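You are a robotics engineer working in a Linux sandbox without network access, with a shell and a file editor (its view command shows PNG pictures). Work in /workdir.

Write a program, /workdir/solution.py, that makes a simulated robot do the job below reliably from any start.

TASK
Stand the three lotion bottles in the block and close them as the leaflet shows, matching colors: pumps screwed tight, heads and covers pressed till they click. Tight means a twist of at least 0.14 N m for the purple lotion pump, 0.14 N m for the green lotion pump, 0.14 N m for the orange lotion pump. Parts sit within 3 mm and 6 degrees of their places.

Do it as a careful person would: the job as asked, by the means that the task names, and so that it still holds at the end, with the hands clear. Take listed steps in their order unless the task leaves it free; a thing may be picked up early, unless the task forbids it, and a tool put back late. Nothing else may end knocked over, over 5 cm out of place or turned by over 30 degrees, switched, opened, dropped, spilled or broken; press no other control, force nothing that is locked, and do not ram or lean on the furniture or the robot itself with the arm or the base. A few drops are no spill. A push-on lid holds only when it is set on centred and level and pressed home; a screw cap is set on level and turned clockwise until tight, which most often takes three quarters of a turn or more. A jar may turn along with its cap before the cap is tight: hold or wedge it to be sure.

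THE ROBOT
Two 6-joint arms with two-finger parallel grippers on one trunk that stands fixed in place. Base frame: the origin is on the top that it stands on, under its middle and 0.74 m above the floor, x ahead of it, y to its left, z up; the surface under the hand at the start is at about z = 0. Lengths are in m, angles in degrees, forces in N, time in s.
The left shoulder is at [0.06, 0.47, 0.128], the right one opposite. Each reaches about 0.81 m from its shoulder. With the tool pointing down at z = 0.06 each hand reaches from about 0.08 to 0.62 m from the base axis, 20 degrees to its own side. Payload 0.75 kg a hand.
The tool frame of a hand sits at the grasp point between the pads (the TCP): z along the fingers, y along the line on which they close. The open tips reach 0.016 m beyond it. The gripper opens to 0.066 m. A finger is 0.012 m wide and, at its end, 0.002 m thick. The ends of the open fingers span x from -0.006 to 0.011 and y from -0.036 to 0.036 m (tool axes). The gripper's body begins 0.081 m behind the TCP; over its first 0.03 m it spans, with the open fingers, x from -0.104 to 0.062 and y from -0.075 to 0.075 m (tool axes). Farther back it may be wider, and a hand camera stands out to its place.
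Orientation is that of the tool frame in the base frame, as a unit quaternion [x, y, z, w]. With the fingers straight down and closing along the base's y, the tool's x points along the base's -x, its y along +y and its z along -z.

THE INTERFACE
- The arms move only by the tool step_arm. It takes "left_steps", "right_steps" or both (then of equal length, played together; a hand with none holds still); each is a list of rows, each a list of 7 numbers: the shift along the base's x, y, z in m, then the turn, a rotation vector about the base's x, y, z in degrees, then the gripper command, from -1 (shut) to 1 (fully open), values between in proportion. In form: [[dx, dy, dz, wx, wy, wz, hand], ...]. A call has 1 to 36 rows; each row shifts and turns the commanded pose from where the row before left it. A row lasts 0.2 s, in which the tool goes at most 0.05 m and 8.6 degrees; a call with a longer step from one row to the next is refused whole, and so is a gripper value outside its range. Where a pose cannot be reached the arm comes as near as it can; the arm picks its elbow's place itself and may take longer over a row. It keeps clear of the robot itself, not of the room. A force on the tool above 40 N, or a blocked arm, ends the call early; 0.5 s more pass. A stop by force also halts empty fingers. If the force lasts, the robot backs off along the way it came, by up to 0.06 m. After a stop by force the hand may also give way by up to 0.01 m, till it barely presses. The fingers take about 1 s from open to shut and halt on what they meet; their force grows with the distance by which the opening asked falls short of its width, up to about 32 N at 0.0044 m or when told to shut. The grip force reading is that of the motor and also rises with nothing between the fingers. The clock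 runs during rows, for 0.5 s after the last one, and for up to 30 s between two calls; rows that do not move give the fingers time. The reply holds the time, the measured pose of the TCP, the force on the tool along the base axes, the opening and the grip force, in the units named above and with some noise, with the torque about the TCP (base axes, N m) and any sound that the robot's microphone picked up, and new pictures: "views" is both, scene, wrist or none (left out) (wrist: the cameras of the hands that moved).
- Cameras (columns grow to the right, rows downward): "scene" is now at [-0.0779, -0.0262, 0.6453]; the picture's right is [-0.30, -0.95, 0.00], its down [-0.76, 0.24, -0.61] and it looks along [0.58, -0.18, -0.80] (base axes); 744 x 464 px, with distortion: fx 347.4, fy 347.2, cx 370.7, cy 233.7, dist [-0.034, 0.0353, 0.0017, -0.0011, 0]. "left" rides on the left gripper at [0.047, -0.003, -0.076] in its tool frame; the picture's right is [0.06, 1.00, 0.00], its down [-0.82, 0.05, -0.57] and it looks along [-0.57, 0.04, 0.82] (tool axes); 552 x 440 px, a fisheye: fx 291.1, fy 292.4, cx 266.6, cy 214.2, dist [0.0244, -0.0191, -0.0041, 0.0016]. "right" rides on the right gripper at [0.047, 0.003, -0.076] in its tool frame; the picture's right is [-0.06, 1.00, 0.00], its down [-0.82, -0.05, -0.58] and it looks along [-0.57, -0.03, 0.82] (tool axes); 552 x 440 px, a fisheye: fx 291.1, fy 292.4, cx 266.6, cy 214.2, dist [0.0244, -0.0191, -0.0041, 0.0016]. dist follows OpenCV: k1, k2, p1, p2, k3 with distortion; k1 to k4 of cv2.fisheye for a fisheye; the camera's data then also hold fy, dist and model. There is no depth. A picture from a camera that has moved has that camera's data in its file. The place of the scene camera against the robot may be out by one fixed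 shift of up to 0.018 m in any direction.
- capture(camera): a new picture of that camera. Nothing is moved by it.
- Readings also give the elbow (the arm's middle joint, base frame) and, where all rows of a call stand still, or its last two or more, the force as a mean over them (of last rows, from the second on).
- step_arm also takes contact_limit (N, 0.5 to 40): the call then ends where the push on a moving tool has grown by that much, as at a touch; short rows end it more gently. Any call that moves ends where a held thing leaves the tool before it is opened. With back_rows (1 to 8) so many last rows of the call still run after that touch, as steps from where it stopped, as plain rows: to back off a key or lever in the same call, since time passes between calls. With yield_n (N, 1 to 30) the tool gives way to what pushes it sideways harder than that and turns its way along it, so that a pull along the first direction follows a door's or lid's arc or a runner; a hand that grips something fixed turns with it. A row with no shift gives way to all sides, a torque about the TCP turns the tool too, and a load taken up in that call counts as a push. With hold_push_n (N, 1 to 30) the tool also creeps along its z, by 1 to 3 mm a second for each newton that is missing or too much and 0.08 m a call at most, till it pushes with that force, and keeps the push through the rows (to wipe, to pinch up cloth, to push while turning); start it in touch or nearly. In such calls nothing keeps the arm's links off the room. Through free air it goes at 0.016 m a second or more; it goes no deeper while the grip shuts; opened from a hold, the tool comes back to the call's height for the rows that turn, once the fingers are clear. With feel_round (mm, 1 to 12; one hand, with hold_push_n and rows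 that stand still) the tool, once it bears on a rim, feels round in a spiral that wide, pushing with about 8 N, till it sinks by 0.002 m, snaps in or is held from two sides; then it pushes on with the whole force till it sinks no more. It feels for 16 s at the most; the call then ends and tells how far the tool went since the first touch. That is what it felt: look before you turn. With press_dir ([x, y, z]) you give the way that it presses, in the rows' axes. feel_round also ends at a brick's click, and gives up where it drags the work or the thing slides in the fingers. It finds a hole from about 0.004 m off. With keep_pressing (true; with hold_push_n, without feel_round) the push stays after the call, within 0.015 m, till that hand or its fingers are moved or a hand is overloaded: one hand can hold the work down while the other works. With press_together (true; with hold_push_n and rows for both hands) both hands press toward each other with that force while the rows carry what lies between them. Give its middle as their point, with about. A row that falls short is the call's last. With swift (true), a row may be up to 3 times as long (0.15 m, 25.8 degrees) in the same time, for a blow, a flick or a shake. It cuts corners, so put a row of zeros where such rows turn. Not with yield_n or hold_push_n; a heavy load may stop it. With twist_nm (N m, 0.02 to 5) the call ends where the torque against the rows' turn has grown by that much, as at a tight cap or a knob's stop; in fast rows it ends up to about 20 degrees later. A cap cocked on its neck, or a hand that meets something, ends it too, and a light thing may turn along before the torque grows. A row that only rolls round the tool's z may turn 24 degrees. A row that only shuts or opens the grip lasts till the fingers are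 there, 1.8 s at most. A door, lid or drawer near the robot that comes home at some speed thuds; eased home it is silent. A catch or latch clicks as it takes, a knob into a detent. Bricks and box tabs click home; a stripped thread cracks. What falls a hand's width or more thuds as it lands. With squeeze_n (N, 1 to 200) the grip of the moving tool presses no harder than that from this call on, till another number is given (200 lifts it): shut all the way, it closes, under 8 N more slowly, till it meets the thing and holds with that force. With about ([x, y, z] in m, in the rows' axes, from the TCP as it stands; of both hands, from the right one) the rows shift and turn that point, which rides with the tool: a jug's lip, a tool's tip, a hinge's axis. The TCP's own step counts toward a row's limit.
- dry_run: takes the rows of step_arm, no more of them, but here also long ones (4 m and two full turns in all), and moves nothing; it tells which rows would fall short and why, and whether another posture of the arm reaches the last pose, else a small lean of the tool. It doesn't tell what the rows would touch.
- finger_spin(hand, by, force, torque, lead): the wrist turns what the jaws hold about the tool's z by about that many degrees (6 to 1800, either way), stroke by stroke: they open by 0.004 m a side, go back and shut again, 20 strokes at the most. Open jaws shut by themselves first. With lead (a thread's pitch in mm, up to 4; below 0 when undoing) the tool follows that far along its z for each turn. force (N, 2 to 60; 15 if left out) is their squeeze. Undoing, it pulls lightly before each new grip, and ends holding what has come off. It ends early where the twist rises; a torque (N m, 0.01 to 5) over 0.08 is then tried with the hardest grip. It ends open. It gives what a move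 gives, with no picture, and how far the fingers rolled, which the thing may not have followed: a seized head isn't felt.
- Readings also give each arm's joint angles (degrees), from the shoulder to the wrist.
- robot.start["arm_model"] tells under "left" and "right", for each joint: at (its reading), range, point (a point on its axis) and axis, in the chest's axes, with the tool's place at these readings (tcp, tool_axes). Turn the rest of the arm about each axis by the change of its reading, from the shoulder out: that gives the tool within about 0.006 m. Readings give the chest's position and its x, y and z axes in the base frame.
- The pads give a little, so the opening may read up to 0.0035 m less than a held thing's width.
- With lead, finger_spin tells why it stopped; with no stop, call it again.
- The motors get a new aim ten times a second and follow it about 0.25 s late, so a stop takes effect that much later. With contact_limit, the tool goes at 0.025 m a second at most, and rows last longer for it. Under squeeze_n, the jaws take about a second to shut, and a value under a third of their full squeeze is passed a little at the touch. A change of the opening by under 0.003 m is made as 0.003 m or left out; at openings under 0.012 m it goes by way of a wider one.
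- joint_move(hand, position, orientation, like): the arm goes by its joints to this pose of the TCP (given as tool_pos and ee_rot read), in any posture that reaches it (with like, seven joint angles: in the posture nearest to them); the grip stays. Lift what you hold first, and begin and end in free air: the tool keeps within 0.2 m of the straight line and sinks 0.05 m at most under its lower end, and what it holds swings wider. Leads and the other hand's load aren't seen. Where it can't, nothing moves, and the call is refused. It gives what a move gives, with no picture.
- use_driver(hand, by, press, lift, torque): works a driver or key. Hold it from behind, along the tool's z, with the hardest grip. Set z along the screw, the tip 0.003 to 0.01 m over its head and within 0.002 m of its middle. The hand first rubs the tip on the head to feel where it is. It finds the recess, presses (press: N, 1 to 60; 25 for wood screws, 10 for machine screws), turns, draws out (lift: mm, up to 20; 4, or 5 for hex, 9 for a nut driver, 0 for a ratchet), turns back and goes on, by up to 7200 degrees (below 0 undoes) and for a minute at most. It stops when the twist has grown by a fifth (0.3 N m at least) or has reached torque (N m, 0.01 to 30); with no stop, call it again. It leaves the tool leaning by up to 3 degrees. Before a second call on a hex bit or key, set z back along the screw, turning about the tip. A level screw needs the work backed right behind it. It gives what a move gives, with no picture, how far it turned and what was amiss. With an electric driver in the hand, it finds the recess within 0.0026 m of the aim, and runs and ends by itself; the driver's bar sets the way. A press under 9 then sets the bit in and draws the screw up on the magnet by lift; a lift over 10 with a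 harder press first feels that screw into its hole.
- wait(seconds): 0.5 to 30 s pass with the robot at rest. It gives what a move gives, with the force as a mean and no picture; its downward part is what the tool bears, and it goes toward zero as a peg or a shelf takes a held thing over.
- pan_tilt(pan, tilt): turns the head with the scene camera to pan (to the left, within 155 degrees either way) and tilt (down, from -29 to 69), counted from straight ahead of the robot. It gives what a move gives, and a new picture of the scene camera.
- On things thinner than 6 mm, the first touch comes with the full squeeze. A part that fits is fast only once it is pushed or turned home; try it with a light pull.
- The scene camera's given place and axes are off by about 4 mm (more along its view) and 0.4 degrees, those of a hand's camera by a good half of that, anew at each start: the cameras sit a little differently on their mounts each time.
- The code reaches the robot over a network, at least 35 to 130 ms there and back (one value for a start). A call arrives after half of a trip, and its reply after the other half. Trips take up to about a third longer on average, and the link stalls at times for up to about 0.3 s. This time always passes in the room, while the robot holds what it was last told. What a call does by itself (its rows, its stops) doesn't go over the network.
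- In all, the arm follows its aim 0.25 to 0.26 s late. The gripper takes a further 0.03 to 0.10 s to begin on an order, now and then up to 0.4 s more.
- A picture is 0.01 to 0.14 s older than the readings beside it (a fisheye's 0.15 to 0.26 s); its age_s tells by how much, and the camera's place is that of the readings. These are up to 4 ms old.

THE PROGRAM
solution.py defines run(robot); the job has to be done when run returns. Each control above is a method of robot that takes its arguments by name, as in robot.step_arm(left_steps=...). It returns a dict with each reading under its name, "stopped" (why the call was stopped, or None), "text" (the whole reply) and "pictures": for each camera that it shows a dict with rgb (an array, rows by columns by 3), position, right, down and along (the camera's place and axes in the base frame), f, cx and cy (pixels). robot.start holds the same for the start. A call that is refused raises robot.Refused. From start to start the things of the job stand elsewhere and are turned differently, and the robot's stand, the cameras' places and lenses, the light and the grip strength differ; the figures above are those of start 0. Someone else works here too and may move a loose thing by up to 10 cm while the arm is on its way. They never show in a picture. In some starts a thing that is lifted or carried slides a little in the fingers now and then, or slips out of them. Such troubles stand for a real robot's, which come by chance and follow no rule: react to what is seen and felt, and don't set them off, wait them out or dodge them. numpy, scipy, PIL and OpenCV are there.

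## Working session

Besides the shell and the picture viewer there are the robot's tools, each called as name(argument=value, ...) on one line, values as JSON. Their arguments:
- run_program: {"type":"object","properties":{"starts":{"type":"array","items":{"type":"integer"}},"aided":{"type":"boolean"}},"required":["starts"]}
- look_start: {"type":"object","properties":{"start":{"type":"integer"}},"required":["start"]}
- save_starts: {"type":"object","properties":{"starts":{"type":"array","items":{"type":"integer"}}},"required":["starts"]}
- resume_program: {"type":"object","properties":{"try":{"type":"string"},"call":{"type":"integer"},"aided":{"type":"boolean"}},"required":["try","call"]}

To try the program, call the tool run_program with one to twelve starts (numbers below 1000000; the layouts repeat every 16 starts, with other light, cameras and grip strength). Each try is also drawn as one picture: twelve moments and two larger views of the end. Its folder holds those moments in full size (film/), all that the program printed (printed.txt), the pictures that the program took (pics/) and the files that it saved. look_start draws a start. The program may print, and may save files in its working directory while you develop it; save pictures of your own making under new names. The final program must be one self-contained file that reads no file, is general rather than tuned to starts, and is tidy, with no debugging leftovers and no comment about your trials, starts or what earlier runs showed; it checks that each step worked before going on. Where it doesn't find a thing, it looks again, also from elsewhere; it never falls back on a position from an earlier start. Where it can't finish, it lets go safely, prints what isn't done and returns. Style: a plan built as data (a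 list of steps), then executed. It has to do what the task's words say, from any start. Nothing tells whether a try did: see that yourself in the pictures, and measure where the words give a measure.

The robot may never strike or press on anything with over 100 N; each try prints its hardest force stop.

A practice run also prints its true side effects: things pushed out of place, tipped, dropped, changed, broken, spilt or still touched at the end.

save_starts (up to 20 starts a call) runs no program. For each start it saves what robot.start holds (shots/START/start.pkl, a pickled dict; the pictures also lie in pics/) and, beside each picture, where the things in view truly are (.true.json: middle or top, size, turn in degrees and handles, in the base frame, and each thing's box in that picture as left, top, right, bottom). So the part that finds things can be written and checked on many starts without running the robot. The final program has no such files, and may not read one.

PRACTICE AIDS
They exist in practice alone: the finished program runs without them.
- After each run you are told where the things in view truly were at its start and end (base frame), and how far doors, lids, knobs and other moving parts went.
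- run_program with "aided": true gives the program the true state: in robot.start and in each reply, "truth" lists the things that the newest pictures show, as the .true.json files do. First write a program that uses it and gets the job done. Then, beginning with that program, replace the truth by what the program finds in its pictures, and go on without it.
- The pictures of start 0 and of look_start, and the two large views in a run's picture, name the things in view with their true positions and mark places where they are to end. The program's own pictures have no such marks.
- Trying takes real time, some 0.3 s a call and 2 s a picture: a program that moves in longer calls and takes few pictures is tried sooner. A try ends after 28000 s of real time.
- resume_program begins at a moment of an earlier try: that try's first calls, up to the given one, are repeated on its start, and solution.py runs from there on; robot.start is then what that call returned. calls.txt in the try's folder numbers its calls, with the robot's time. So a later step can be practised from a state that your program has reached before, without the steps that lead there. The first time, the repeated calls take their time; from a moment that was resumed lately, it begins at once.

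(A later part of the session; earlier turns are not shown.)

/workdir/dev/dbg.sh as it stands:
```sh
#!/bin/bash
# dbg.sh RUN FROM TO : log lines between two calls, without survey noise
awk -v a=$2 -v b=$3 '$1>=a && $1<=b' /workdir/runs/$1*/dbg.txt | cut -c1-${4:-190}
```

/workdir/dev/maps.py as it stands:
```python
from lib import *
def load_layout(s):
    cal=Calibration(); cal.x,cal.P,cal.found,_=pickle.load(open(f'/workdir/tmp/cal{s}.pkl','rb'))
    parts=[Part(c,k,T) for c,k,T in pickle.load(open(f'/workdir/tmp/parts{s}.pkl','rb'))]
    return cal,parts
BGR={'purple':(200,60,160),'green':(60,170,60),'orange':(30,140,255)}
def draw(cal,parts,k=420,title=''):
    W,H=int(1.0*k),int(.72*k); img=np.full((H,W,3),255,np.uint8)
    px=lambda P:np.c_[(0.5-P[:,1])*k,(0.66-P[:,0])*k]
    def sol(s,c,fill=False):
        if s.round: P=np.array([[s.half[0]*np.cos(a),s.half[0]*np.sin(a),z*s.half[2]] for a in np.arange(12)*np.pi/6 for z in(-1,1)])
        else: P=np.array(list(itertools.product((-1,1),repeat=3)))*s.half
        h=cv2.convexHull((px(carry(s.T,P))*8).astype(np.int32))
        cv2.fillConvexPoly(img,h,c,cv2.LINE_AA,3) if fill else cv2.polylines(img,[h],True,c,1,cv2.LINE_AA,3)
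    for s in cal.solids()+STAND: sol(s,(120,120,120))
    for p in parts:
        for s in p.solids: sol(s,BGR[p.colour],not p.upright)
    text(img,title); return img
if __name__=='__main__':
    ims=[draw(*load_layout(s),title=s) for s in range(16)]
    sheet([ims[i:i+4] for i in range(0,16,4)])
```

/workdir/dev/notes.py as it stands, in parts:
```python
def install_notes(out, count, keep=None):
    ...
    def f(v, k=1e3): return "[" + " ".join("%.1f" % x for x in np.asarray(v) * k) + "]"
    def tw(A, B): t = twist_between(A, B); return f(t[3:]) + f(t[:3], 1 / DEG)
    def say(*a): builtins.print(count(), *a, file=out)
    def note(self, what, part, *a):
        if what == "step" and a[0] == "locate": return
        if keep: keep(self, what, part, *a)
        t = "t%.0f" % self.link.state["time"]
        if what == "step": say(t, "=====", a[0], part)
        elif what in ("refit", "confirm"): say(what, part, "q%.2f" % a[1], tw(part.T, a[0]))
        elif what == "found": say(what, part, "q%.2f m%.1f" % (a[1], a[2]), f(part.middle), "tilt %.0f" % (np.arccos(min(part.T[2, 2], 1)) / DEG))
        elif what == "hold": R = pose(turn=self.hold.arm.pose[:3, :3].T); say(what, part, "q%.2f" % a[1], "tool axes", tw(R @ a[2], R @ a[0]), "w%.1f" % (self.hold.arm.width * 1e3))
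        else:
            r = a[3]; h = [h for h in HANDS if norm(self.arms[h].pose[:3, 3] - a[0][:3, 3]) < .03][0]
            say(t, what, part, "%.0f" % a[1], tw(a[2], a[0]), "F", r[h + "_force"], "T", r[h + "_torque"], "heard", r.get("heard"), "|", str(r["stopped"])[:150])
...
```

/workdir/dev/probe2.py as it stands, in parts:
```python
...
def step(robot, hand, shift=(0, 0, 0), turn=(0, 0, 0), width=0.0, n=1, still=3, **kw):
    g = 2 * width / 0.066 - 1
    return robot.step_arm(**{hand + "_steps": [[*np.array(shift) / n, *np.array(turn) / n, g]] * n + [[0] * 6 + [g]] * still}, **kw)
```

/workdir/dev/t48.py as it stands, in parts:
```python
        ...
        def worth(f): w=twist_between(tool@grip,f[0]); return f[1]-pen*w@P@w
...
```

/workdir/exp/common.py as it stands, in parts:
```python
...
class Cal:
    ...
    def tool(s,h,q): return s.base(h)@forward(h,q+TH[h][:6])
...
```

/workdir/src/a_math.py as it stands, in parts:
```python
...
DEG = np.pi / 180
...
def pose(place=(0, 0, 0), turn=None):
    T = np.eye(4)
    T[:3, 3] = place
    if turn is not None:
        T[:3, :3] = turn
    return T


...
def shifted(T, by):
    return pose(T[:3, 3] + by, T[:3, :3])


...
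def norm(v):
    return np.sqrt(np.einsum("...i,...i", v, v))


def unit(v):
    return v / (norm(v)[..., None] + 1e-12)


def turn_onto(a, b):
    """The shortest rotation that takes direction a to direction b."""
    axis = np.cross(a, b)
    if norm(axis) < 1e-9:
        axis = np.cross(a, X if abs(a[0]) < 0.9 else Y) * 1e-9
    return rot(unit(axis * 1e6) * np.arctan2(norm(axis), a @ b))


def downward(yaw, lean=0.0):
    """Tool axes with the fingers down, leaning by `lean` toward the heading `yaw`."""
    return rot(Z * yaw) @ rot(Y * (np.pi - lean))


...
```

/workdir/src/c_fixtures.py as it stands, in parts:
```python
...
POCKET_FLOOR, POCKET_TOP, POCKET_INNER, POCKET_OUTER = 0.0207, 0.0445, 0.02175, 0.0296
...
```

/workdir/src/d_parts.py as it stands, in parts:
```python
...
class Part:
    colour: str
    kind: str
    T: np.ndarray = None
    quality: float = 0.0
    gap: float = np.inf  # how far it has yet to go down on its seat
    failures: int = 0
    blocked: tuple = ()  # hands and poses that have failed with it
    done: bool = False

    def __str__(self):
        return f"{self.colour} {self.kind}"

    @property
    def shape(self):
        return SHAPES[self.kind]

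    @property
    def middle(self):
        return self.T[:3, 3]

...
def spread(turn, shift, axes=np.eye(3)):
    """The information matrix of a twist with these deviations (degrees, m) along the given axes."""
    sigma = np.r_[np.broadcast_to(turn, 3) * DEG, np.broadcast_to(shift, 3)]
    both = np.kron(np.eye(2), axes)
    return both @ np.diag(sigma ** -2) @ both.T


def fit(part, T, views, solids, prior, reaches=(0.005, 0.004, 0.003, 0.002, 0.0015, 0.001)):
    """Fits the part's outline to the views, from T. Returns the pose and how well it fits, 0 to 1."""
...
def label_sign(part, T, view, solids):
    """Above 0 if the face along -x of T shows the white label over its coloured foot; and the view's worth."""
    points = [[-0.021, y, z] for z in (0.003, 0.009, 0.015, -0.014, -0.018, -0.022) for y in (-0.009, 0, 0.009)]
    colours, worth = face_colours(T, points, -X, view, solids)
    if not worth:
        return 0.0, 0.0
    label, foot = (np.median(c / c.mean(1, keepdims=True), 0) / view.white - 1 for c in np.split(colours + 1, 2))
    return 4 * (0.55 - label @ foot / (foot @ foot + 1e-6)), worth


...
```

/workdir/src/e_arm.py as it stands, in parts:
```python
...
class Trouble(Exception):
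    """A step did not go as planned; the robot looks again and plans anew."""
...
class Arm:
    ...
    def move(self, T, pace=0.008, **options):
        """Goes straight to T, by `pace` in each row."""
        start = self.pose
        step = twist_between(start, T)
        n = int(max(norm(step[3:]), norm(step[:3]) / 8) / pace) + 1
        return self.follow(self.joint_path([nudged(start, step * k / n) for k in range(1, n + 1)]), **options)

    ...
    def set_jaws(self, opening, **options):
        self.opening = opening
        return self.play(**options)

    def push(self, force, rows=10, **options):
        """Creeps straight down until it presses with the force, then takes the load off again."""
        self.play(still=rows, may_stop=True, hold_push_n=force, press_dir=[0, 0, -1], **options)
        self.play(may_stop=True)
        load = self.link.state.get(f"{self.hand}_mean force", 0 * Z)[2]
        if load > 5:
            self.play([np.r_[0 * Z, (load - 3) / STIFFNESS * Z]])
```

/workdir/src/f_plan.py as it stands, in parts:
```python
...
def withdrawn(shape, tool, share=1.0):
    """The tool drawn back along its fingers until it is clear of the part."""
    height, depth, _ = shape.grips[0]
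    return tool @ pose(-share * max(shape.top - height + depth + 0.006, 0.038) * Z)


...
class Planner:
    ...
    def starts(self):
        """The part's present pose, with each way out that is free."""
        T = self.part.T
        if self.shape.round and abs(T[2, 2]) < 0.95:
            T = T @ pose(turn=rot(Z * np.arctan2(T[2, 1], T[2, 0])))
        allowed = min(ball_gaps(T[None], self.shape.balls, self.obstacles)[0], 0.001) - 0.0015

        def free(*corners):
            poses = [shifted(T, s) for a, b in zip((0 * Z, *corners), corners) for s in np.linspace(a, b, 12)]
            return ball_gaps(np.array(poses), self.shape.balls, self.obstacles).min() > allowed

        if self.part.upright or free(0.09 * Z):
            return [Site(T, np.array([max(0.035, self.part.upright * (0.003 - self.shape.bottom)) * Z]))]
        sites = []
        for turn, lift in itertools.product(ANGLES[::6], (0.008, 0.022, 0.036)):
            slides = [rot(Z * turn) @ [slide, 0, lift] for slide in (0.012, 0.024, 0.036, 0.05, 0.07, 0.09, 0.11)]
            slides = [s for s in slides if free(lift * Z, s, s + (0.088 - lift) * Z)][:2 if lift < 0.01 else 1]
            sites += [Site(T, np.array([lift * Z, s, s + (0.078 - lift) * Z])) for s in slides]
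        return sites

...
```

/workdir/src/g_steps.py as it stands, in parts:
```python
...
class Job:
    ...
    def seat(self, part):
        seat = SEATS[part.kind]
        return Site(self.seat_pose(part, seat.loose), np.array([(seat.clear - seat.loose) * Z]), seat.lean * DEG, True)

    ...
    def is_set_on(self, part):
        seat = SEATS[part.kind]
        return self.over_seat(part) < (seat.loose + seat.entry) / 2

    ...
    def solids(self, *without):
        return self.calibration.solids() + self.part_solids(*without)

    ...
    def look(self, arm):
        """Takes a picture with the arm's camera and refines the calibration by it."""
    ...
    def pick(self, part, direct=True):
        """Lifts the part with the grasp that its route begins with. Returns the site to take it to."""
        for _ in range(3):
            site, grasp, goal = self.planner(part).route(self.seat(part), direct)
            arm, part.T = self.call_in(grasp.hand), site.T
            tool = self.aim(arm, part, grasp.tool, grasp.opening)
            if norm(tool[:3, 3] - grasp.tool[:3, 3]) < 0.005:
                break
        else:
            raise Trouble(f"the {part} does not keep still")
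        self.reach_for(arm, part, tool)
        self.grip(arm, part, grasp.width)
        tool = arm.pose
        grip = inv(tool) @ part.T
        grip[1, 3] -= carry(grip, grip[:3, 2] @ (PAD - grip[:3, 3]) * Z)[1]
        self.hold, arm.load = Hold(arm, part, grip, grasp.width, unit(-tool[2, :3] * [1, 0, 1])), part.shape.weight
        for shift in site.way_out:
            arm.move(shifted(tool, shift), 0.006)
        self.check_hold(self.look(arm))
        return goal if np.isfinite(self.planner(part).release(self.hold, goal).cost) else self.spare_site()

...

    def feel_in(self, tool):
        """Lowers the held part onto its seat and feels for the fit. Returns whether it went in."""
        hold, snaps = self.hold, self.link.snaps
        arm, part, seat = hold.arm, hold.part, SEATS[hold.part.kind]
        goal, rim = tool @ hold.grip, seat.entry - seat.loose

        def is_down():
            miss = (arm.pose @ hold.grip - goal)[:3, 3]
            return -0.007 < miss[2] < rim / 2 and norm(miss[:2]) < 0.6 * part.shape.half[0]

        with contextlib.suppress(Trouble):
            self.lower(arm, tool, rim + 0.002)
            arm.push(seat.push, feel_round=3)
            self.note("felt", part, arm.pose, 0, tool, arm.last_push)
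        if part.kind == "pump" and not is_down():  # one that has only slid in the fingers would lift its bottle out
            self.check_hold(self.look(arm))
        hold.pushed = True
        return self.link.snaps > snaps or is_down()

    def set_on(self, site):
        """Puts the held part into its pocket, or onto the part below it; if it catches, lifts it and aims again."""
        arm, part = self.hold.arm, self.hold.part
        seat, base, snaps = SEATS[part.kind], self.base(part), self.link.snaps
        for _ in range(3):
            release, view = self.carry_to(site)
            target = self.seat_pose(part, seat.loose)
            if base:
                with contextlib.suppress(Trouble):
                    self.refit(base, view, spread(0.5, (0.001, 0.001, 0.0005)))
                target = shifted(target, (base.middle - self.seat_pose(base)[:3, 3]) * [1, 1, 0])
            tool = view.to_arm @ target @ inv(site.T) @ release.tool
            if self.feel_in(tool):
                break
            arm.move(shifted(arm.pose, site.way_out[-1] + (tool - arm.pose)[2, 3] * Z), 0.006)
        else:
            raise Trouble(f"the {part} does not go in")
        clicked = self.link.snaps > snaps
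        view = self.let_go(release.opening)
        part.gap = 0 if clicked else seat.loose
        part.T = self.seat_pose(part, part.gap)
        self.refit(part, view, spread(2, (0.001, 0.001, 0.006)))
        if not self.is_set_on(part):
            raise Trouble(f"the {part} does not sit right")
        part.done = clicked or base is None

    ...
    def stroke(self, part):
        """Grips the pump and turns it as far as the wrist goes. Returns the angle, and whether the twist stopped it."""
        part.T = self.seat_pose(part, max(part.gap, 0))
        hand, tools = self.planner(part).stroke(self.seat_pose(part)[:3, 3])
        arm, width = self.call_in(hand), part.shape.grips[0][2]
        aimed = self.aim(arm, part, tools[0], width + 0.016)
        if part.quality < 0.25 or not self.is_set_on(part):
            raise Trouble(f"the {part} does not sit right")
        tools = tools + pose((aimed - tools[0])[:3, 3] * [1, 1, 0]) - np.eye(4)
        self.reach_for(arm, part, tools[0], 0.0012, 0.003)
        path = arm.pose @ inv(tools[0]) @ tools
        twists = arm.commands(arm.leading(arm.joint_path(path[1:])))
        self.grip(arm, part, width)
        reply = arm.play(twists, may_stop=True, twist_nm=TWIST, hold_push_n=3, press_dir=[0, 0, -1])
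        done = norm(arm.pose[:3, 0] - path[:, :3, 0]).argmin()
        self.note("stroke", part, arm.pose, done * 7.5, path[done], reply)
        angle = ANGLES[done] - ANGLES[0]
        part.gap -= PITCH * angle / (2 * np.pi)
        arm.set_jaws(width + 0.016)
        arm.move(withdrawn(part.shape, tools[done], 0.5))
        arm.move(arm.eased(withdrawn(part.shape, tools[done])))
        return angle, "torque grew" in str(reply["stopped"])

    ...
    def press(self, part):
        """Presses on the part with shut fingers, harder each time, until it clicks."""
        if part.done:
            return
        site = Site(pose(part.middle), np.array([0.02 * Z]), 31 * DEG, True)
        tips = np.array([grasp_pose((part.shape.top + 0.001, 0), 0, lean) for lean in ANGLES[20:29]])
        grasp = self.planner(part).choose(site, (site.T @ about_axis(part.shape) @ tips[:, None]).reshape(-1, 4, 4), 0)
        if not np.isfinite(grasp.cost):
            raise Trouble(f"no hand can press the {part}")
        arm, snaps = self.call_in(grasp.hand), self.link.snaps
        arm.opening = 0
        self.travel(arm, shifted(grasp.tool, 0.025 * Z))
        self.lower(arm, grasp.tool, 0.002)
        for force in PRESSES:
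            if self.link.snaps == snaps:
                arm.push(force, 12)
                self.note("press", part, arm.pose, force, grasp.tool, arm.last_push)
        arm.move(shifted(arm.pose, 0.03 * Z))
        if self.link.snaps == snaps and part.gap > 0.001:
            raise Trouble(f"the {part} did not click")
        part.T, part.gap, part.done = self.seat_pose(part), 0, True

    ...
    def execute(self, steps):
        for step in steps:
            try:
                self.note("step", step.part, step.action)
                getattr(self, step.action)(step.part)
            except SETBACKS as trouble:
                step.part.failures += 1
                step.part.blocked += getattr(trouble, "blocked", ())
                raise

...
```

```bash
cd /workdir && for k in head cover; do echo "== $k"; grep -H " felt .* $k " runs/03[23]*/dbg.txt runs/040*/dbg.txt runs/029*/dbg.txt runs/038*/dbg.txt | grep -v snap | sed -E 's#runs/##; s#/dbg.txt:# #; s# F .* heard# #' | cut -c1-200 | head -60; grep -h " felt .* $k " runs/03[238]*/dbg.txt runs/040*/dbg.txt runs/029*/dbg.txt | grep -c snap; done; cat dev/probe2.py; cat dev/cut.py; cat dev/fake.py | head -120
```

```text
== head
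032_start128 363 t1008 felt purple head 0 [0.5 -1.1 1.0][-0.6 -0.5 0.4]  None | None
032_start129 354 t972 felt purple head 0 [-1.4 -0.1 -0.1][-1.7 -1.7 0.1]  None | None
032_start129 384 t1040 felt orange head 0 [-1.7 0.8 -0.0][-0.1 -0.2 -0.4]  None | None
032_start130 402 t1173 felt orange head 0 [-0.1 0.1 -0.3][-1.1 -1.0 0.2]  None | None
032_start130 454 t1292 felt green head 0 [0.4 -0.4 -0.7][-0.8 -0.2 2.1]  None | None
032_start133 370 t1010 felt purple head 0 [-0.7 1.5 -0.1][-0.7 -0.6 -0.6]  None | None
032_start135 385 t960 felt orange head 0 [1.1 -1.0 -0.9][-0.9 -0.6 0.0]  None | None
032_start135 417 t1030 felt purple head 0 [-1.0 1.2 0.4][-0.3 -0.3 0.2]  None | None
032_start136 562 t1631 felt green head 0 [1.0 1.7 0.2][-0.4 -0.2 -0.1]  None | None
032_start136 598 t1709 felt purple head 0 [-0.1 -0.8 0.1][-0.2 -0.0 -0.0]  None | None
032_start137 394 t1092 felt orange head 0 [-1.8 -0.3 0.7][0.0 -0.5 0.2]  None | None
032_start137 424 t1169 felt green head 0 [-0.2 2.0 -0.3][-0.5 -0.1 1.5]  None | None
032_start138 422 t1194 felt orange head 0 [-1.8 0.3 0.5][-1.1 -0.8 0.4]  None | None
033_start136 577 t1497 felt purple head 0 [-0.5 -0.5 -0.1][-0.4 -0.2 0.1]  None | None
033_start136 612 t1573 felt green head 0 [0.1 -0.7 -0.5][-0.3 -0.0 0.5]  None | None
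033_start141 464 t1380 felt purple head 0 [0.6 -0.5 0.1][-0.4 -0.2 0.9]  None | None
040_start153 417 t1085 felt orange head 0 [0.6 0.3 -0.6][-0.4 -0.2 -0.1]  None | None
040_start153 448 t1160 felt green head 0 [-0.8 0.1 -1.2][-0.6 0.2 0.8]  None | None
029_start101 358 t1008 felt purple head 0 [-0.0 0.8 0.4][-1.8 -1.9 -0.9]  None | None
029_start102 403 t1068 felt purple head 0 [1.2 -0.3 -0.3][-0.5 -0.5 0.2]  None | None
029_start102 476 t1235 felt green head 0 [1.2 2.0 4.1][1.7 -0.7 1.2]  None | None
029_start102 487 t1268 felt green head 0 [1.1 1.4 -0.3][1.9 -0.8 -0.5]  None | None
029_start111 360 t1020 felt green head 0 [-0.6 -0.6 -0.7][-0.3 -0.5 0.0]  None | None
029_start98 382 t1088 felt purple head 0 [-0.8 0.2 -0.1][-0.2 -0.7 0.7]  None | None
39
== cover
032_start128 464 t1248 felt green cover 0 [0.8 -0.8 -0.3][0.8 -0.6 0.6]  None | None
032_start128 500 t1335 felt purple cover 0 [-0.5 -0.5 -0.6][1.5 -0.6 0.1]  None | None
032_start129 434 t1155 felt green cover 0 [-0.1 -1.3 -0.8][1.9 -0.8 0.2]  None | None
032_start129 476 t1250 felt purple cover 0 [1.8 0.5 -0.2][1.3 -0.7 0.4]  None | None
032_start129 542 t1392 felt orange cover 0 [0.1 -1.7 -0.1][-0.4 -0.9 0.4]  None | None
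032_start130 485 t1371 felt green cover 0 [-0.0 -2.8 -0.3][3.5 -2.0 0.8]  None | None
032_start130 537 t1496 felt purple cover 0 [-0.7 -0.3 -0.1][-0.5 -0.9 0.0]  None | None
032_start133 427 t1133 felt orange cover 0 [-0.1 -2.6 -0.5][2.6 -1.4 0.0]  None | None
032_start133 465 t1224 felt green cover 0 [-1.2 -0.5 -0.0][1.2 -0.7 0.1]  None | None
032_start133 522 t1363 felt purple cover 0 [0.0 -1.2 -0.7][-0.5 -1.0 0.5]  None | None
032_start134 484 t1300 felt orange cover 0 [1.2 0.8 -0.8][0.8 -0.7 -0.0]  None | None
032_start134 528 t1401 felt green cover 0 [0.8 2.5 -0.1][1.2 -0.4 -0.0]  None | None
032_start135 589 t1438 felt purple cover 0 [0.5 -0.0 -0.3][-0.3 0.5 0.9]  None | None
032_start136 711 t1952 felt purple cover 0 [0.2 -0.5 -0.3][-0.4 -0.3 0.9]  None | None
032_start137 462 t1257 felt orange cover 0 [1.0 -2.4 0.5][-0.4 0.6 -0.2]  None | None
032_start137 506 t1358 felt green cover 0 [-0.2 0.1 -0.0][1.0 -0.3 0.4]  None | None
032_start137 560 t1487 felt purple cover 0 [1.1 3.3 -0.5][1.2 -1.0 0.4]  None | None
032_start138 506 t1365 felt green cover 0 [0.8 2.4 -0.4][1.3 -0.9 0.1]  None | stopped in row 10 (right hand): it sank and bears again, or is held from two sides; the commanded pose is now the measure
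032_start139 509 t1279 felt purple cover 0 [0.8 -0.8 -0.4][-0.2 -0.3 0.2]  None | None
032_start139 546 t1368 felt orange cover 0 [-1.0 -0.3 0.5][1.1 -0.2 -0.7]  None | None
033_start136 926 t2379 felt purple cover 0 [-2.1 -1.5 -4.6][-0.6 0.5 0.6]  None | None
033_start141 546 t1568 felt purple cover 0 [0.8 0.3 -0.3][1.9 -0.8 0.1]  None | None
033_start141 581 t1655 felt green cover 0 [0.6 3.6 0.4][0.9 -0.4 0.1]  None | None
033_start141 618 t1747 felt orange cover 0 [0.5 -0.8 0.0][1.0 -0.2 -0.3]  None | None
040_start148 441 t1168 felt orange cover 0 [-0.2 -0.7 0.0][0.4 -0.0 -0.1]  None | None
040_start148 498 t1302 felt purple cover 0 [1.2 -1.5 -0.4][-0.7 -0.5 0.6]  None | None
040_start153 489 t1251 felt orange cover 0 [0.6 -0.3 -0.4][-0.6 -0.5 -0.3]  None | None
040_start153 530 t1348 felt green cover 0 [-1.3 -1.2 -0.1][1.6 -0.6 -0.1]  None | None
040_start153 580 t1470 felt purple cover 0 [1.2 1.3 -1.1][1.0 -1.1 0.9]  None | None
029_start101 509 t1350 felt purple cover 0 [-0.4 2.1 -0.0][-0.4 -0.2 -0.4]  None | None
029_start102 518 t1351 felt orange cover 0 [-0.3 -1.0 -0.3][2.6 -1.8 -0.7]  None | None
029_start102 557 t1448 felt green cover 0 [0.6 3.1 0.0][1.4 -0.4 0.5]  None | None
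029_start111 487 t1362 felt orange cover 0 [0.7 0.1 -0.0][0.3 -0.3 0.2]  None | None
029_start98 792 t2175 felt purple cover 0 [1.6 -1.4 0.0][-0.6 -0.3 -0.2]  None | None
27
import numpy as np
def show(robot, r, tag, hand, colour):
    seen = {}
    for c in (hand, "scene"):
        for t in robot.capture(camera=c).get("truth", []):
            seen[t["name"]] = t
    print(tag, r[hand + "_tool_pos"], r[hand + "_gripper_width"], r.get(hand + "_mean force"), r.get("heard"), (r["stopped"] or "")[:50],
          [(n.split()[-1], t["centre"], t["tilt"]) for n, t in seen.items() if n.startswith(colour) and t["centre"][2] > 0.05])
def step(robot, hand, shift=(0, 0, 0), turn=(0, 0, 0), width=0.0, n=1, still=3, **kw):
    g = 2 * width / 0.066 - 1
    return robot.step_arm(**{hand + "_steps": [[*np.array(shift) / n, *np.array(turn) / n, g]] * n + [[0] * 6 + [g]] * still}, **kw)


# ---- dev only: stop after some surveys
_survey = Job.survey
class _Over(Exception): pass
def _survey2(self, attempt):
    _survey(self, attempt)
    if attempt >= 2: raise _Over
Job.survey = _survey2
_work = Job.work
def _work2(self):
    with contextlib.suppress(_Over): _work(self)
Job.work = _work2
"""kinematic dry run of the job: no vision, perfect arms"""
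from maps import *
exec(open('/workdir/dev/notes.py').read())
class Robot:
    class Refused(Exception): pass
    def __init__(s,cal):
        s.T={h:forward(h,cal.joints(h,mirrored(h,*PARK))) for h in HANDS}; s.w={h:.066 for h in HANDS}; s.n=0; s.t=0; s.turned=0; s.C={h:forward(h,(q:=inverse(h,s.T[h]))+sag(h,q)) for h in HANDS}; s.start=s.state()
    def state(s,**k):
        r=dict(time=s.t,stopped=None,text='',**{}); 
        for h in HANDS:
            r.update({h+'_tool_pos':s.T[h][:3,3],h+'_ee_rot':Rotation.from_matrix(s.T[h][:3,:3]).as_quat(),h+'_joint angles':np.insert(inverse(h,s.T[h]),2,0)/DEG,h+'_gripper_width':s.w[h],h+'_force':0,h+'_torque':np.zeros(3),h+'_mean force':np.zeros(3)})
        r.update(k); return r
    def step_arm(s,**k):
        h='left' if 'left_steps' in k else 'right'; s.n+=1; s.t+=.5; j=s.job
        for w in k[h+'_steps']:
            s.C[h]=nudged(s.C[h],np.r_[np.array(w[3:6])*DEG,w[:3]]); s.t+=.2; q=inverse(h,s.T[h]); c=inverse(h,s.C[h])
            if not np.isfinite(c).all(): print('OUT OF REACH'); s.C[h]=s.T[h]; return s.state(stopped='reach')
            c=c-sag(h,c-sag(h,c))+SLACK*j.arms[h].load_torques(q); b=friction(h,q); s.T[h]=forward(h,np.clip(q,c-b,c+b))
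            if 'twist_nm' in k:
                s.turned+=abs(w[5])
                if s.turned>550: s.C[h]=s.T[h]; return s.state(stopped='torque grew')
        o=(w[6]+1)/2*.066; s.w[h]=o if o>0 else s.width-.001
        if 'feel_round' in k:
            se=SEATS[j.hold.part.kind]; s.T[h]=shifted(s.T[h],-Z*(se.entry-se.loose+.002)); q=inverse(h,s.T[h]); s.C[h]=forward(h,q+sag(h,q)-SLACK*j.arms[h].load_torques(q)); s.turned=0; return s.state(stopped='felt',heard='snap' if j.hold.part.kind=='cover' else None)
        return s.state(heard='snap' if 'hold_push_n' in k and 'twist_nm' not in k else None)
class V: to_arm=np.eye(4); aligned=True; met={'block':[],'rack':[]}
class Fake(Job):
    def look(s,arm):
        for p in s.parts.values():
            if p.done: p.T=s.seat_pose(p)
        if s.hold: s.hold.part.T=arm.pose@s.hold.grip
        return V()
    def refit(s,p,*a): p.quality=1
    def check_hold(s,v): return 0
    def survey(s,anew):
        s.n=getattr(s,'n',0)+1
        if s.n>3: raise End
        for a in s.arms.values(): s.park(a)
    def grip(s,arm,part,w): s.link.robot.width=w; Job.grip(s,arm,part,w)
def _lead(a):
    R=a.link.robot; q=inverse(a.hand,R.T[a.hand]); return (inverse(a.hand,R.C[a.hand])-q-sag(a.hand,q)+SLACK*a.load_torques(q))/friction(a.hand,q)
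Arm.lead=_lead; Arm.contact=lambda a: 0*Z
def go(n):
    cal,parts=load_layout(n); R=Robot(cal); j=R.job=Fake(R); j.calibration=cal
    for a in j.arms.values(): a.calibration=cal
    for p in parts: j.parts[p.colour,p.kind].T=p.T
    out=open(f'/workdir/tmp/fake{n}.txt','w',buffering=1); install_notes(out,lambda:R.n); t=time.time(); print(n,end=' ')
    try: j.work()
    except End: pass
    L=open(out.name).read().split('\n'); print('   cpu %.0f t %.0f calls %d legs %d'%(time.time()-t,R.t,R.n,sum(' route ' in l for l in L)),[l.split('=====')[1] for l in L if 'set_aside' in l],'max cost',max(float(l.split(' c')[-1].split()[0]) for l in L if ' route ' in l and 'trouble' not in l),flush=True)
if __name__=='__main__':
    for n in map(int,sys.argv[1:]): go(n)
```

```bash
cd /workdir && ls runs/040_start148/pics | wc -l; ls runs/040_start148/pics | grep png | tr '\n' ' ' | cut -c1-1500; echo; grep -h -A4 " felt " runs/03[238]*/dbg.txt runs/040*/dbg.txt | grep refit | awk '{print $4, $5}' | sort | awk '{a[$1]=a[$1]" "substr($2,2)} END{for(k in a) print k, a[k]}' | cut -c1-260; cat mkexp.sh; cat dev/mont.py | head -30
```

```text
244
000_left.png 000_right.png 000_scene.png 005_scene.png 009_left.png 012_left.png 014_left.png 017_left.png 020_left.png 023_left.png 026_left.png 029_left.png 031_left.png 034_left.png 040_right.png 042_right.png 045_right.png 048_right.png 051_right.png 054_right.png 057_right.png 059_right.png 062_right.png 065_right.png 071_right.png 075_left.png 077_left.png 084_left.png 087_left.png 106_left.png 109_left.png 115_left.png 118_left.png 131_left.png 133_left.png 140_left.png 142_left.png 154_left.png 156_left.png 167_left.png 171_left.png 177_left.png 179_left.png 187_left.png 189_left.png 201_left.png 203_left.png 216_left.png 227_left.png 239_left.png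 249_left.png 258_left.png 260_left.png 267_left.png 269_left.png 274_left.png 276_left.png 288_left.png 292_left.png 303_left.png 314_left.png 325_left.png 334_left.png 341_left.png 344_left.png 359_left.png 361_left.png 372_left.png 383_left.png 392_left.png 401_left.png 407_left.png 409_left.png 418_left.png 420_left.png 429_left.png 431_left.png 447_left.png 449_left.png 454_left.png 456_left.png 467_left.png 471_right.png 479_right.png 481_right.png 497_right.png 512_right.png 520_right.png 522_right.png 534_right.png 537_left.png 544_left.png 546_left.png 556_left.png 571_right.png 577_right.png 580_right.png 590_right.png 594_left.png 599_left.png 602_left.png 613_left.png 616_scene.png 619_left.png 621_left.png 623_left.png 625_left.png 627_left.png 629_left.png 631_left.png 633_left.png 635_left.png 639_right.png 641

pump  0.15 0.42 0.42 0.47 0.48 0.49 0.52 0.53 0.55 0.57 0.58 0.59 0.60 0.60 0.60 0.60 0.60 0.60 0.63 0.63 0.63 0.63 0.64 0.65 0.68 0.70 0.71 0.71 0.71 0.72 0.73 0.74 0.74 0.74 0.75 0.75 0.76 0.77 0.77 0.77 0.78 0.79 0.79 0.79 0.81 0.81 0.82 0.82 0.83 0.84 0.85
head  0.52 0.54 0.54 0.57 0.57 0.58 0.60 0.61 0.63 0.63 0.64 0.64 0.64 0.65 0.65 0.65 0.65 0.66 0.66 0.67 0.67 0.67 0.67 0.68 0.68 0.68 0.69 0.69 0.69 0.69 0.69 0.69 0.70 0.70 0.71 0.71 0.71 0.72 0.72 0.72 0.73 0.73 0.73 0.73 0.73 0.74 0.74 0.75 0.76 0.78 0.80
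cover  0.52 0.54 0.55 0.56 0.58 0.58 0.59 0.59 0.60 0.61 0.61 0.63 0.63 0.63 0.64 0.64 0.64 0.65 0.65 0.65 0.65 0.66 0.67 0.67 0.67 0.67 0.67 0.67 0.69 0.70 0.71 0.72 0.73 0.74 0.74 0.74 0.75 0.76 0.76 0.77 0.78 0.78 0.78 0.78 0.78 0.79 0.80 0.81 0.82 0.89
bottle  0.40 0.44 0.44 0.46 0.49 0.51 0.52 0.53 0.53 0.53 0.54 0.55 0.55 0.55 0.56 0.57 0.58 0.59 0.59 0.59 0.59 0.60 0.60 0.61 0.61 0.62 0.63 0.63 0.63 0.64 0.64 0.64 0.65 0.65 0.66 0.67 0.67 0.67 0.68 0.68 0.69 0.69 0.70 0.72 0.72 0.73 0.73 0.74 0.76 0.76 0.
#!/bin/bash
# mkexp.sh NAME [RUN CALL]
cat src/a_math.py src/e_arm.py exp/common.py exp/$1.py > solution.py
if [ -n "$2" ]; then python3 - $2 $3 >> solution.py <<'PY'
import sys,pickle
S=pickle.load(open('/workdir/runs/'+sys.argv[1]+'/snap.pkl','rb')) 
print('from numpy import array\nRESUME=',repr(S[int(sys.argv[2])]))
PY
fi
import cv2,numpy as np,sys
def mont(files,out,cols=3,scale=1.0,rot=True,labels=None):
    ims=[]
    for i,f in enumerate(files):
        a=cv2.imread(f) if isinstance(f,str) else f
        if rot and a.shape[1]==552: a=cv2.rotate(a,cv2.ROTATE_180)
        a=cv2.resize(a,None,fx=scale,fy=scale,interpolation=cv2.INTER_CUBIC)
        lab=labels[i] if labels else (f.split('/')[-1] if isinstance(f,str) else str(i))
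        cv2.putText(a,lab,(4,14),0,.45,(0,255,255),1)
        ims.append(a)
    H=max(a.shape[0] for a in ims);W=max(a.shape[1] for a in ims)
    ims=[cv2.copyMakeBorder(a,0,H-a.shape[0],0,W-a.shape[1],0) for a in ims]
    while len(ims)%cols: ims.append(np.zeros_like(ims[0]))
    cv2.imwrite(out,np.vstack([np.hstack(ims[i:i+cols]) for i in range(0,len(ims),cols)]))
if __name__=='__main__':
    mont(sys.argv[4:],sys.argv[1],int(sys.argv[2]),float(sys.argv[3]))
```

```bash
cd /workdir && python3 dev/mont.py tmp/m.png 2 1.0 runs/040_start148/pics/{621_left,623_left,625_left,020_left}.png; sh dev/dbg.sh 040_start148 200 260 200
```

```text
200    look 1 bl 124/132 bo 62/62 ra 25/29 stray [0.2 0.0 0.0][0.0 -0.0 -0.0]
200 refit orange pump q0.62 [0.7 0.2 0.2][0.0 -0.0 -0.1]
201    move [0.5 0.7 -0.2][-0.4 -0.1 0.1] [-5.1, 8.0, -2.4]
201    settle 0 [0.5 0.7 -0.2][-0.4 -0.1 0.1]
202    move [0.6 0.6 -0.9][0.2 0.1 0.1] [-2.2, 4.5, -1.2]
202    settle 0 [0.6 0.6 0.7][0.2 0.1 0.1]
204 t570 stroke orange pump 8 [-0.6 -0.2 -0.5][0.0 0.2 -0.1] F [1.6, -2.7, 8.1] T [0.0, 0.09, -0.3] heard None | stopped in row 3 (left hand): the torque grew by the amount asked; the commanded pose i
206    move [1.0 -0.9 8.0][-0.2 -0.2 0.3] [-4.5, 7.2, -2.2]
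207    move [0.4 -0.4 1.8][-0.8 -0.5 -0.1] [4.9, -7.9, 2.5]
207 t574 ===== place purple pump
207 route purple pump left lean 11 w30 o48 c0.06  -> [230.0 200.0 25.4] up0
208    travel left [143.6 -98.9 65.5] [0.2 0.8 -0.6][0.0 -0.4 0.1]
209    look 1 bo 29/31 ra 28/28 stray [-0.2 -0.0 0.0][-0.0 0.0 0.0]
209 refit purple pump q0.62 [0.3 0.3 -0.2][0.4 0.5 -0.0]
210    move [-1.5 -2.0 3.2][-0.4 -0.1 -0.2] [-0.4, 6.0, 0.2]
211    settle 1 [-0.4 -0.1 -0.2][-0.0 0.1 -0.3]
212    move [0.4 -2.1 4.7][-0.9 -0.0 0.0] [-0.8, 2.5, 0.6]
215    settle 3 [-0.3 0.1 -0.1][-0.7 -0.1 0.1]
217    move [0.7 -0.7 1.7][-0.3 -0.0 0.1] [-0.4, -0.4, -2.8]
218    look 0 bo 20/21 ra 6/6 stray [0.0 -0.0 -0.0][0.0 0.0 -0.0]
218 hold purple pump q0.57 tool axes [0.5 0.1 0.4][0.1 0.7 0.3] w28.9
219    travel left [228.9 197.9 71.3] [-0.3 -0.1 -3.1][0.4 -0.4 -0.1]
220    look 1 bl 54/77 bo 25/25 stray [0.0 -0.0 0.0][0.0 -0.0 0.0]
220 hold purple pump q0.60 tool axes [-0.1 -0.1 0.1][-0.0 0.1 -0.2] w28.9
220 release lean 9 c0.02 q [53.6 -0.8 123.9 9.9 55.5 -67.9]
221    move [0.1 0.8 0.3][0.2 -0.1 -0.0] [-0.1, -0.5, 1.7]
222    move [0.2 -0.1 -1.4][-0.0 -0.1 -0.0] [0.3, 0.1, 1.4]
222    settle 0 [0.2 -0.1 -0.4][-0.0 -0.1 -0.0]
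223    move [0.1 -0.3 0.7][-0.0 -0.1 0.0] [1.0, 0.8, 1.7]
225    move [-1.2 -0.9 -0.5][-0.1 -0.1 -0.1] [0.3, 0.1, -3.4]
226    look 1 bl 64/81 bo 45/45 stray [0.1 -0.1 -0.0][-0.0 -0.0 0.0]
226 refit purple pump q0.68 [-0.4 -0.3 0.1][0.4 -0.2 0.3]
226 route purple pump left lean 52 w30 o48 c0.29  -> seat
227    travel left [248.2 232.3 58.2] [0.5 0.3 0.7][-0.0 0.4 -0.0]
228    look 1 bl 109/114 bo 27/28 stray [0.0 -0.1 0.3][0.0 -0.0 0.0]
228 refit purple pump q0.75 [0.1 0.7 0.2][0.1 -0.0 -0.3]
229    move [-0.3 1.2 1.2][-0.0 0.3 0.1] [1.3, 0.2, 1.9]
229    settle 0 [-0.3 1.2 1.2][-0.0 0.3 0.1]
230    move [-0.3 -0.5 -0.6][0.3 -0.1 0.1] [1.1, 0.3, 2.0]
230    settle 0 [0.3 0.6 0.4][0.3 -0.1 0.1]
232    move [1.8 -1.2 1.3][-0.3 -0.4 0.1] [-1.0, -0.8, -3.5]
233    look 1 bl 133/156 bo 16/16 ra 0/2 stray [0.1 -0.0 0.2][0.0 -0.0 -0.0]
233 hold purple pump q0.62 tool axes [-0.2 -0.0 -0.5][-0.0 0.3 -0.0] w29.3
234    travel left [357.1 166.9 191.4] [-0.5 1.5 -0.7][0.4 -0.1 0.2]
235    look 1 bl 158/158 bo 52/52 ra 1/1 stray [-0.1 0.1 -0.1][0.0 0.0 0.0]
235 hold purple pump q0.40 tool axes [0.4 -0.1 -0.3][-0.1 -0.2 -0.0] w29.3
235 release lean -38 c0.29 q [60.2 22.8 73.4 -32.7 104.1 -58.2]
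235 refit purple bottle q0.42 [-0.2 0.5 -0.0][-0.1 -0.0 -0.0]
236    move [0.7 0.7 -1.3][0.2 -0.1 -0.2] [1.1, -0.4, 1.1]
237    move [1.1 -1.7 0.7][0.2 0.3 -0.2] [-0.8, -0.9, 2.6]
239    settle 2 [0.3 0.1 0.1][0.4 0.1 0.5]
240    move [0.6 -0.1 2.3][-0.5 -0.2 0.1] [4.1, -5.3, -0.9]
243 t671 felt purple pump 0 [-1.4 0.5 0.8][-1.6 -1.3 -1.3] F [0.9, -5.1, 10.9] T [0.19, 0.26, 0.03] heard None | None
245    move [1.7 -0.2 3.6][-1.0 -0.3 0.4] [-2.1, 3.7, -1.0]
246    look 1 bl 203/208 bo 43/43 ra 2/2 stray [-0.1 -0.1 -0.2][-0.0 0.0 -0.0]
246 refit purple pump q0.47 [-0.2 0.2 1.0][0.0 -0.2 -0.0]
246 t676 ===== screw purple pump
246 strokeplan left lean 0 count 33
248    travel left [361.2 174.2 153.5] [-0.9 -1.6 -2.9][-0.2 0.1 -0.5]
249    look 1 bl 106/111 bo 50/50 stray [0.1 0.1 -0.0][0.0 0.0 -0.0]
249 refit purple pump q0.56 [-0.3 0.9 0.2][0.0 -0.0 -0.1]
250    move [-0.8 -0.3 -0.9][0.2 -0.1 -0.2] [-0.2, 0.2, 1.0]
250    settle 0 [-0.8 -0.3 -0.9][0.2 -0.1 -0.2]
251    move [0.7 0.0 1.4][-0.1 -0.3 0.2] [0.0, -0.2, 2.2]
252    settle 1 [0.6 0.1 0.9][-0.2 -0.4 0.5]
254 t702 stroke purple pump 240 [-0.6 -0.9 -2.8][-0.5 -0.3 -0.1] F [-1.7, -0.7, 6.0] T [-0.03, -0.02, 0.06] heard None | None
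256    move [1.5 0.8 1.4][-0.4 -0.5 0.2] [-0.4, 0.3, -2.9]
257    move [0.1 -0.9 1.4][0.1 0.1 -0.1] [0.4, -0.5, -2.1]
257 strokeplan left lean 0 count 33
259    travel left [361.2 174.3 153.5] [0.0 -0.8 6.0][-0.4 -0.5 -0.2]
260    look 1 bl 108/111 bo 52/52 stray [-0.0 0.1 -0.0][0.0 0.0 0.0]
260 refit purple pump q0.53 [0.1 0.2 0.2][0.0 0.0 0.1]
```

View /workdir/tmp/m.png

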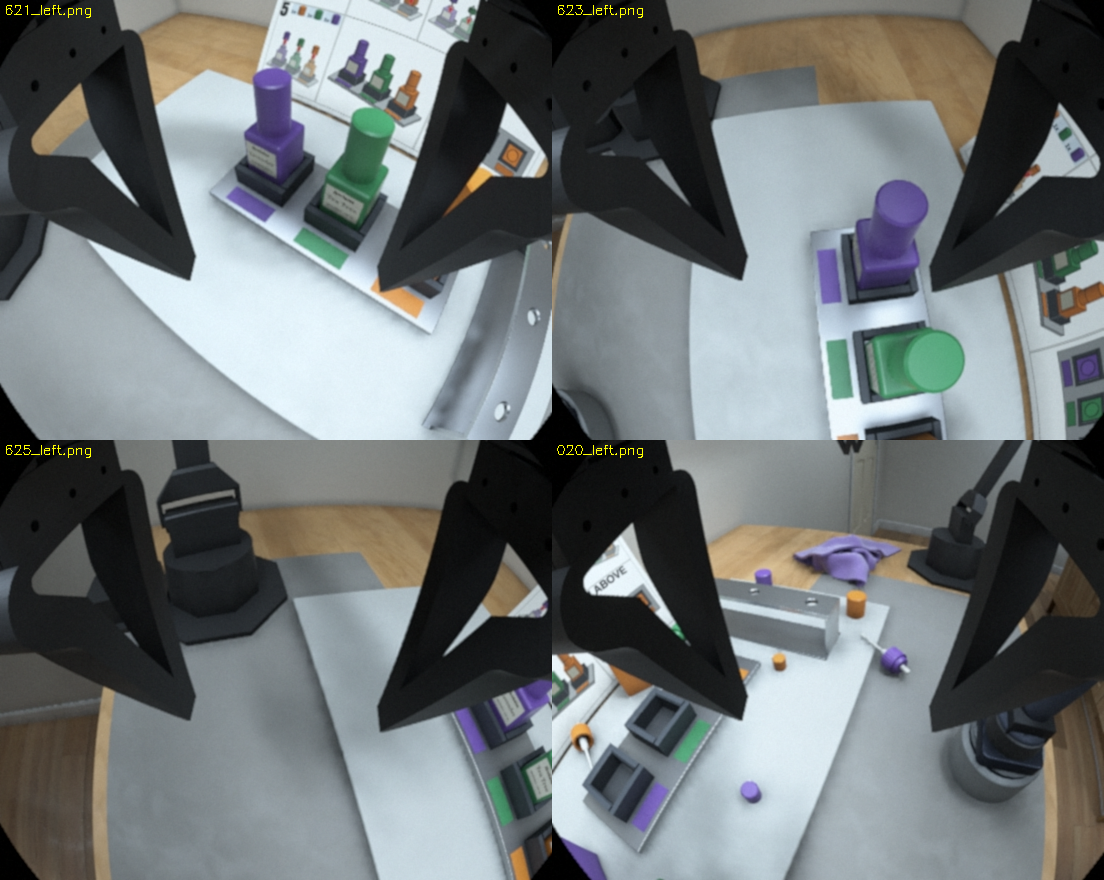

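```bash
cd /workdir && cat dev/ed.py; python3 - <<'EOF'
import re
def sub(path, old, new):
    s = open(path).read(); assert s.count(old) == 1, (path, old, s.count(old)); open(path, "w").write(s.replace(old, new))

# label in a pocket
sub("src/d_parts.py", '''    """Above 0 if the face along -x of T shows the white label over its coloured foot; and the view's worth."""
    points = [[-0.021, y, z] for z in (0.003, 0.009, 0.015, -0.014, -0.018, -0.022) for y in (-0.009, 0, 0.009)]
''', '''    """Above 0 if the face along -x of T shows the white label next to its own colour; and the view's worth."""
    bare = (0.025, 0.027, 0.029) if T[2, 3] > POCKET_FLOOR + 0.03 else (-0.014, -0.018, -0.022)  # pockets hide the foot
    points = [[-0.021, y, z] for z in (0.003, 0.009, 0.015, *bare) for y in (-0.009, 0, 0.009)]
''')
sub("src/d_parts.py", '''    label, foot = (np.median(c / c.mean(1, keepdims=True), 0) / view.white - 1 for c in np.split(colours + 1, 2))
    return 4 * (0.55 - label @ foot / (foot @ foot + 1e-6)), worth
''', '''    label, body = (np.median(c / c.mean(1, keepdims=True), 0) / view.white - 1 for c in np.split(colours + 1, 2))
    return 4 * (0.55 - label @ body / (body @ body + 1e-6)), worth
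''')
# fastened parts are never picked
sub("src/d_parts.py", '''    done: bool = False

    def __str__''', '''    done: bool = False
    fastened: bool = False  # to its bottle, once and for all

    def __str__''')
sub("src/g_steps.py", '''        """Lifts the part with the grasp that its route begins with. Returns the site to take it to."""
''', '''        """Lifts the part with the grasp that its route begins with. Returns the site to take it to."""
        if part.fastened:
            raise Trouble(f"the {part} would take its bottle along")
''')
sub("src/g_steps.py", '''                getattr(self, step.action)(step.part)
''', '''                getattr(self, step.action)(step.part)
                step.part.fastened |= step.action in ("screw", "press")
''')
# plain cylinders stand or lie flat
sub("src/a_math.py", '''def downward(yaw, lean=0.0):''', '''def levelled(T):
    """T with its z exactly plumb or level, if it nearly is."""
    nearest = max(T[:3, 2] * [1, 1, 0], T[:3, 2] * Z, key=norm)
    return pose(T[:3, 3], turn_onto(T[:3, 2], unit(nearest)) @ T[:3, :3]) if norm(nearest) > np.cos(12 * DEG) else T


def downward(yaw, lean=0.0):''')
sub("src/f_plan.py", '''        T = self.part.T
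        if self.shape.round and abs''', '''        T = levelled(self.part.T) if self.part.kind in ("head", "cover") else self.part.T
        if self.shape.round and abs''')
# guarded lift
sub("src/g_steps.py", '''    def feel_in(self, tool):''', '''    def lifts_bottle(self, arm, part):
        """Raises the hand a little from the part's seat. If the bottle comes along, sets it back and says so."""
        bottle, start = self.parts[part.colour, "bottle"], arm.pose
        arm.move(shifted(start, 0.012 * Z), 0.004)
        view, prior = self.look(arm), spread(3, 0.003)
        guesses = [shifted(bottle.T, share * (arm.pose - start)[:3, 3]) for share in (0, 1)]
        (_, stayed), (T, risen) = (fit(bottle, guess, [view], self.solids(bottle), prior) for guess in guesses)
        self.note("lift", bottle, T, risen, stayed, _, (arm.pose - start)[:3, 3])
        if risen < max(stayed + 0.1, 0.25) or T[2, 3] < bottle.middle[2] + 0.004:
            return False
        arm.move(shifted(start, -0.004 * Z), 0.003, may_stop=True)
        return True

    def feel_in(self, tool):''')
sub("src/g_steps.py", '''        hold.pushed = True
        return self.link.snaps > snaps or is_down()
''', '''        hold.pushed = True
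        if self.link.snaps > snaps or is_down():
            return True
        stuck = part.kind != "bottle" and self.lifts_bottle(arm, part)
        if stuck:
            arm.push(1.6 * seat.push)
        return stuck
''')
sub("src/g_steps.py", '''        if not self.is_set_on(part):
            raise Trouble(f"the {part} does not sit right")
        part.done = clicked''', '''        if part.quality < 0.25 or not self.is_set_on(part):
            raise Trouble(f"the {part} does not sit right")
        part.done = clicked''')
sub("src/g_steps.py", '''        arm.set_jaws(width + 0.016)
        arm.move(withdrawn(part.shape, tools[done], 0.5))
''', '''        for play in (0.016, 0.026, 0.035):
            arm.set_jaws(width + play)
            if not self.lifts_bottle(arm, part):
                break
        arm.move(withdrawn(part.shape, tools[done], 0.6))
''')
sub("src/g_steps.py", '''            if self.link.snaps == snaps:
                arm.push(force, 12)''', '''            if self.link.snaps == snaps and arm.pose[2, 3] > grasp.tool[2, 3] - 0.008:
                arm.push(force, 12)''')
sub("dev/notes.py", '''        elif what == "found":''', '''        elif what == "lift": say(what, part, "risen q%.2f" % a[1], tw(part.T, a[0]), "stayed q%.2f" % a[2], tw(part.T, a[3]), "hand", f(a[4]), "w%.0f" % (min(x.width for x in self.arms.values() if x.pose[2, 3] < .2) * 1e3))
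        elif what == "found":''')
EOF
grep -h -B6 -A6 "refit .* pump q0.15" runs/03[238]*/dbg.txt | cut -c1-170 | head -40; grep -h -A1 " stroke " runs/032*/dbg.txt runs/040*/dbg.txt | grep move | awk '{print $3,$4,$5}' | tr -d '[' | sed 's/\].*//' | python3 -c "
import sys,numpy as np
a=np.array([l.split() for l in sys.stdin],float); print(len(a)); print(np.percentile(a,[0,5,25,50,75,95,100],axis=0)); print(np.percentile(np.hypot(a[:,0],a[:,1]),[50,90,99,100]))"; sed -n 175,192p runs/039_start148/calls.txt | cut -c1-220
```

```text
import glob
def sub(a,b,n=1):
    """replace text in whichever source file holds it"""
    fs=[f for f in sorted(glob.glob('/workdir/src/[a-g]_*.py')) if a in open(f).read()]
    total=sum(open(f).read().count(a) for f in fs)
    assert total and (n==0 or total==n),(total,a)
    for f in fs: s=open(f).read(); open(f,'w').write(s.replace(a,b))
def between(a,z,b):
    """replace from the start of a up to (not including) z"""
    fs=[f for f in sorted(glob.glob('/workdir/src/[a-g]_*.py')) if a in open(f).read()]; assert len(fs)==1,(fs,a)
    s=open(fs[0]).read(); assert s.count(a)==1,a; i=s.index(a); j=s.index(z,i+1) if z else len(s); open(fs[0],'w').write(s[:i]+b+s[j:])
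321    move [-0.8 -1.1 -0.5][-0.1 0.3 0.4] [0.6, -1.9, 1.9]
326    settle 5 [-0.1 -0.2 -0.2][0.1 -0.2 -0.1]
327    move [-1.0 -0.5 -3.4][0.1 0.4 -0.1] [1.1, -1.1, 1.8]
330 t895 felt purple pump 0 [-0.2 -1.7 3.7][-0.3 1.1 2.2] F [1.6, 3.0, 13.4] T [0.12, 0.12, -0.06] heard None | None
332    move [-2.1 -1.6 -3.6][0.6 -0.2 -1.0] [0.2, -0.6, -4.4]
333    look 1 bl 115/142 bo 50/50 ra 7/13 stray [0.1 -0.1 -0.1][0.0 -0.0 -0.0]
333 refit purple pump q0.15 [-0.0 0.1 -1.6][-0.2 -0.0 -0.0]
333 t904 ===== screw purple pump
333 strokeplan left lean 0 count 33
334    travel left [355.1 75.0 153.5] [-0.9 2.5 -2.8][0.5 0.1 0.2]
335    look 1 bl 100/103 bo 34/34 stray [-0.0 0.2 0.0][0.0 -0.0 -0.0]
335 refit purple pump q0.16 [0.4 -0.2 -0.0][-0.0 -0.0 -0.1]
335    trouble in execute : the purple pump does not sit right
176
[[ -2.9    -2.6   -13.6  ]
 [ -1.1    -1.4    -6.875]
 [ -0.3    -0.6    -2.   ]
 [  0.1     0.      0.9  ]
 [  0.7     0.8     2.525]
 [  1.225   2.      5.1  ]
 [  2.2     3.4     8.1  ]]
[1.01239573 1.97862581 2.90390929 3.54400903]
175 529.5 s step_arm
176 531.1 s step_arm
177 537.0 s step_arm
178 542.7 s step_arm
179 543.7 s step_arm
180 545.6 s step_arm
181 547.0 s step_arm
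182 549.2 s step_arm
183 550.7 s step_arm
184 552.1 s step_arm
185 554.6 s step_arm
186 556.2 s step_arm
187 558.1 s step_arm
188 560.1 s step_arm
189 563.8 s step_arm
190 564.8 s step_arm
191 567.3 s step_arm
192 572.0 s step_arm
```

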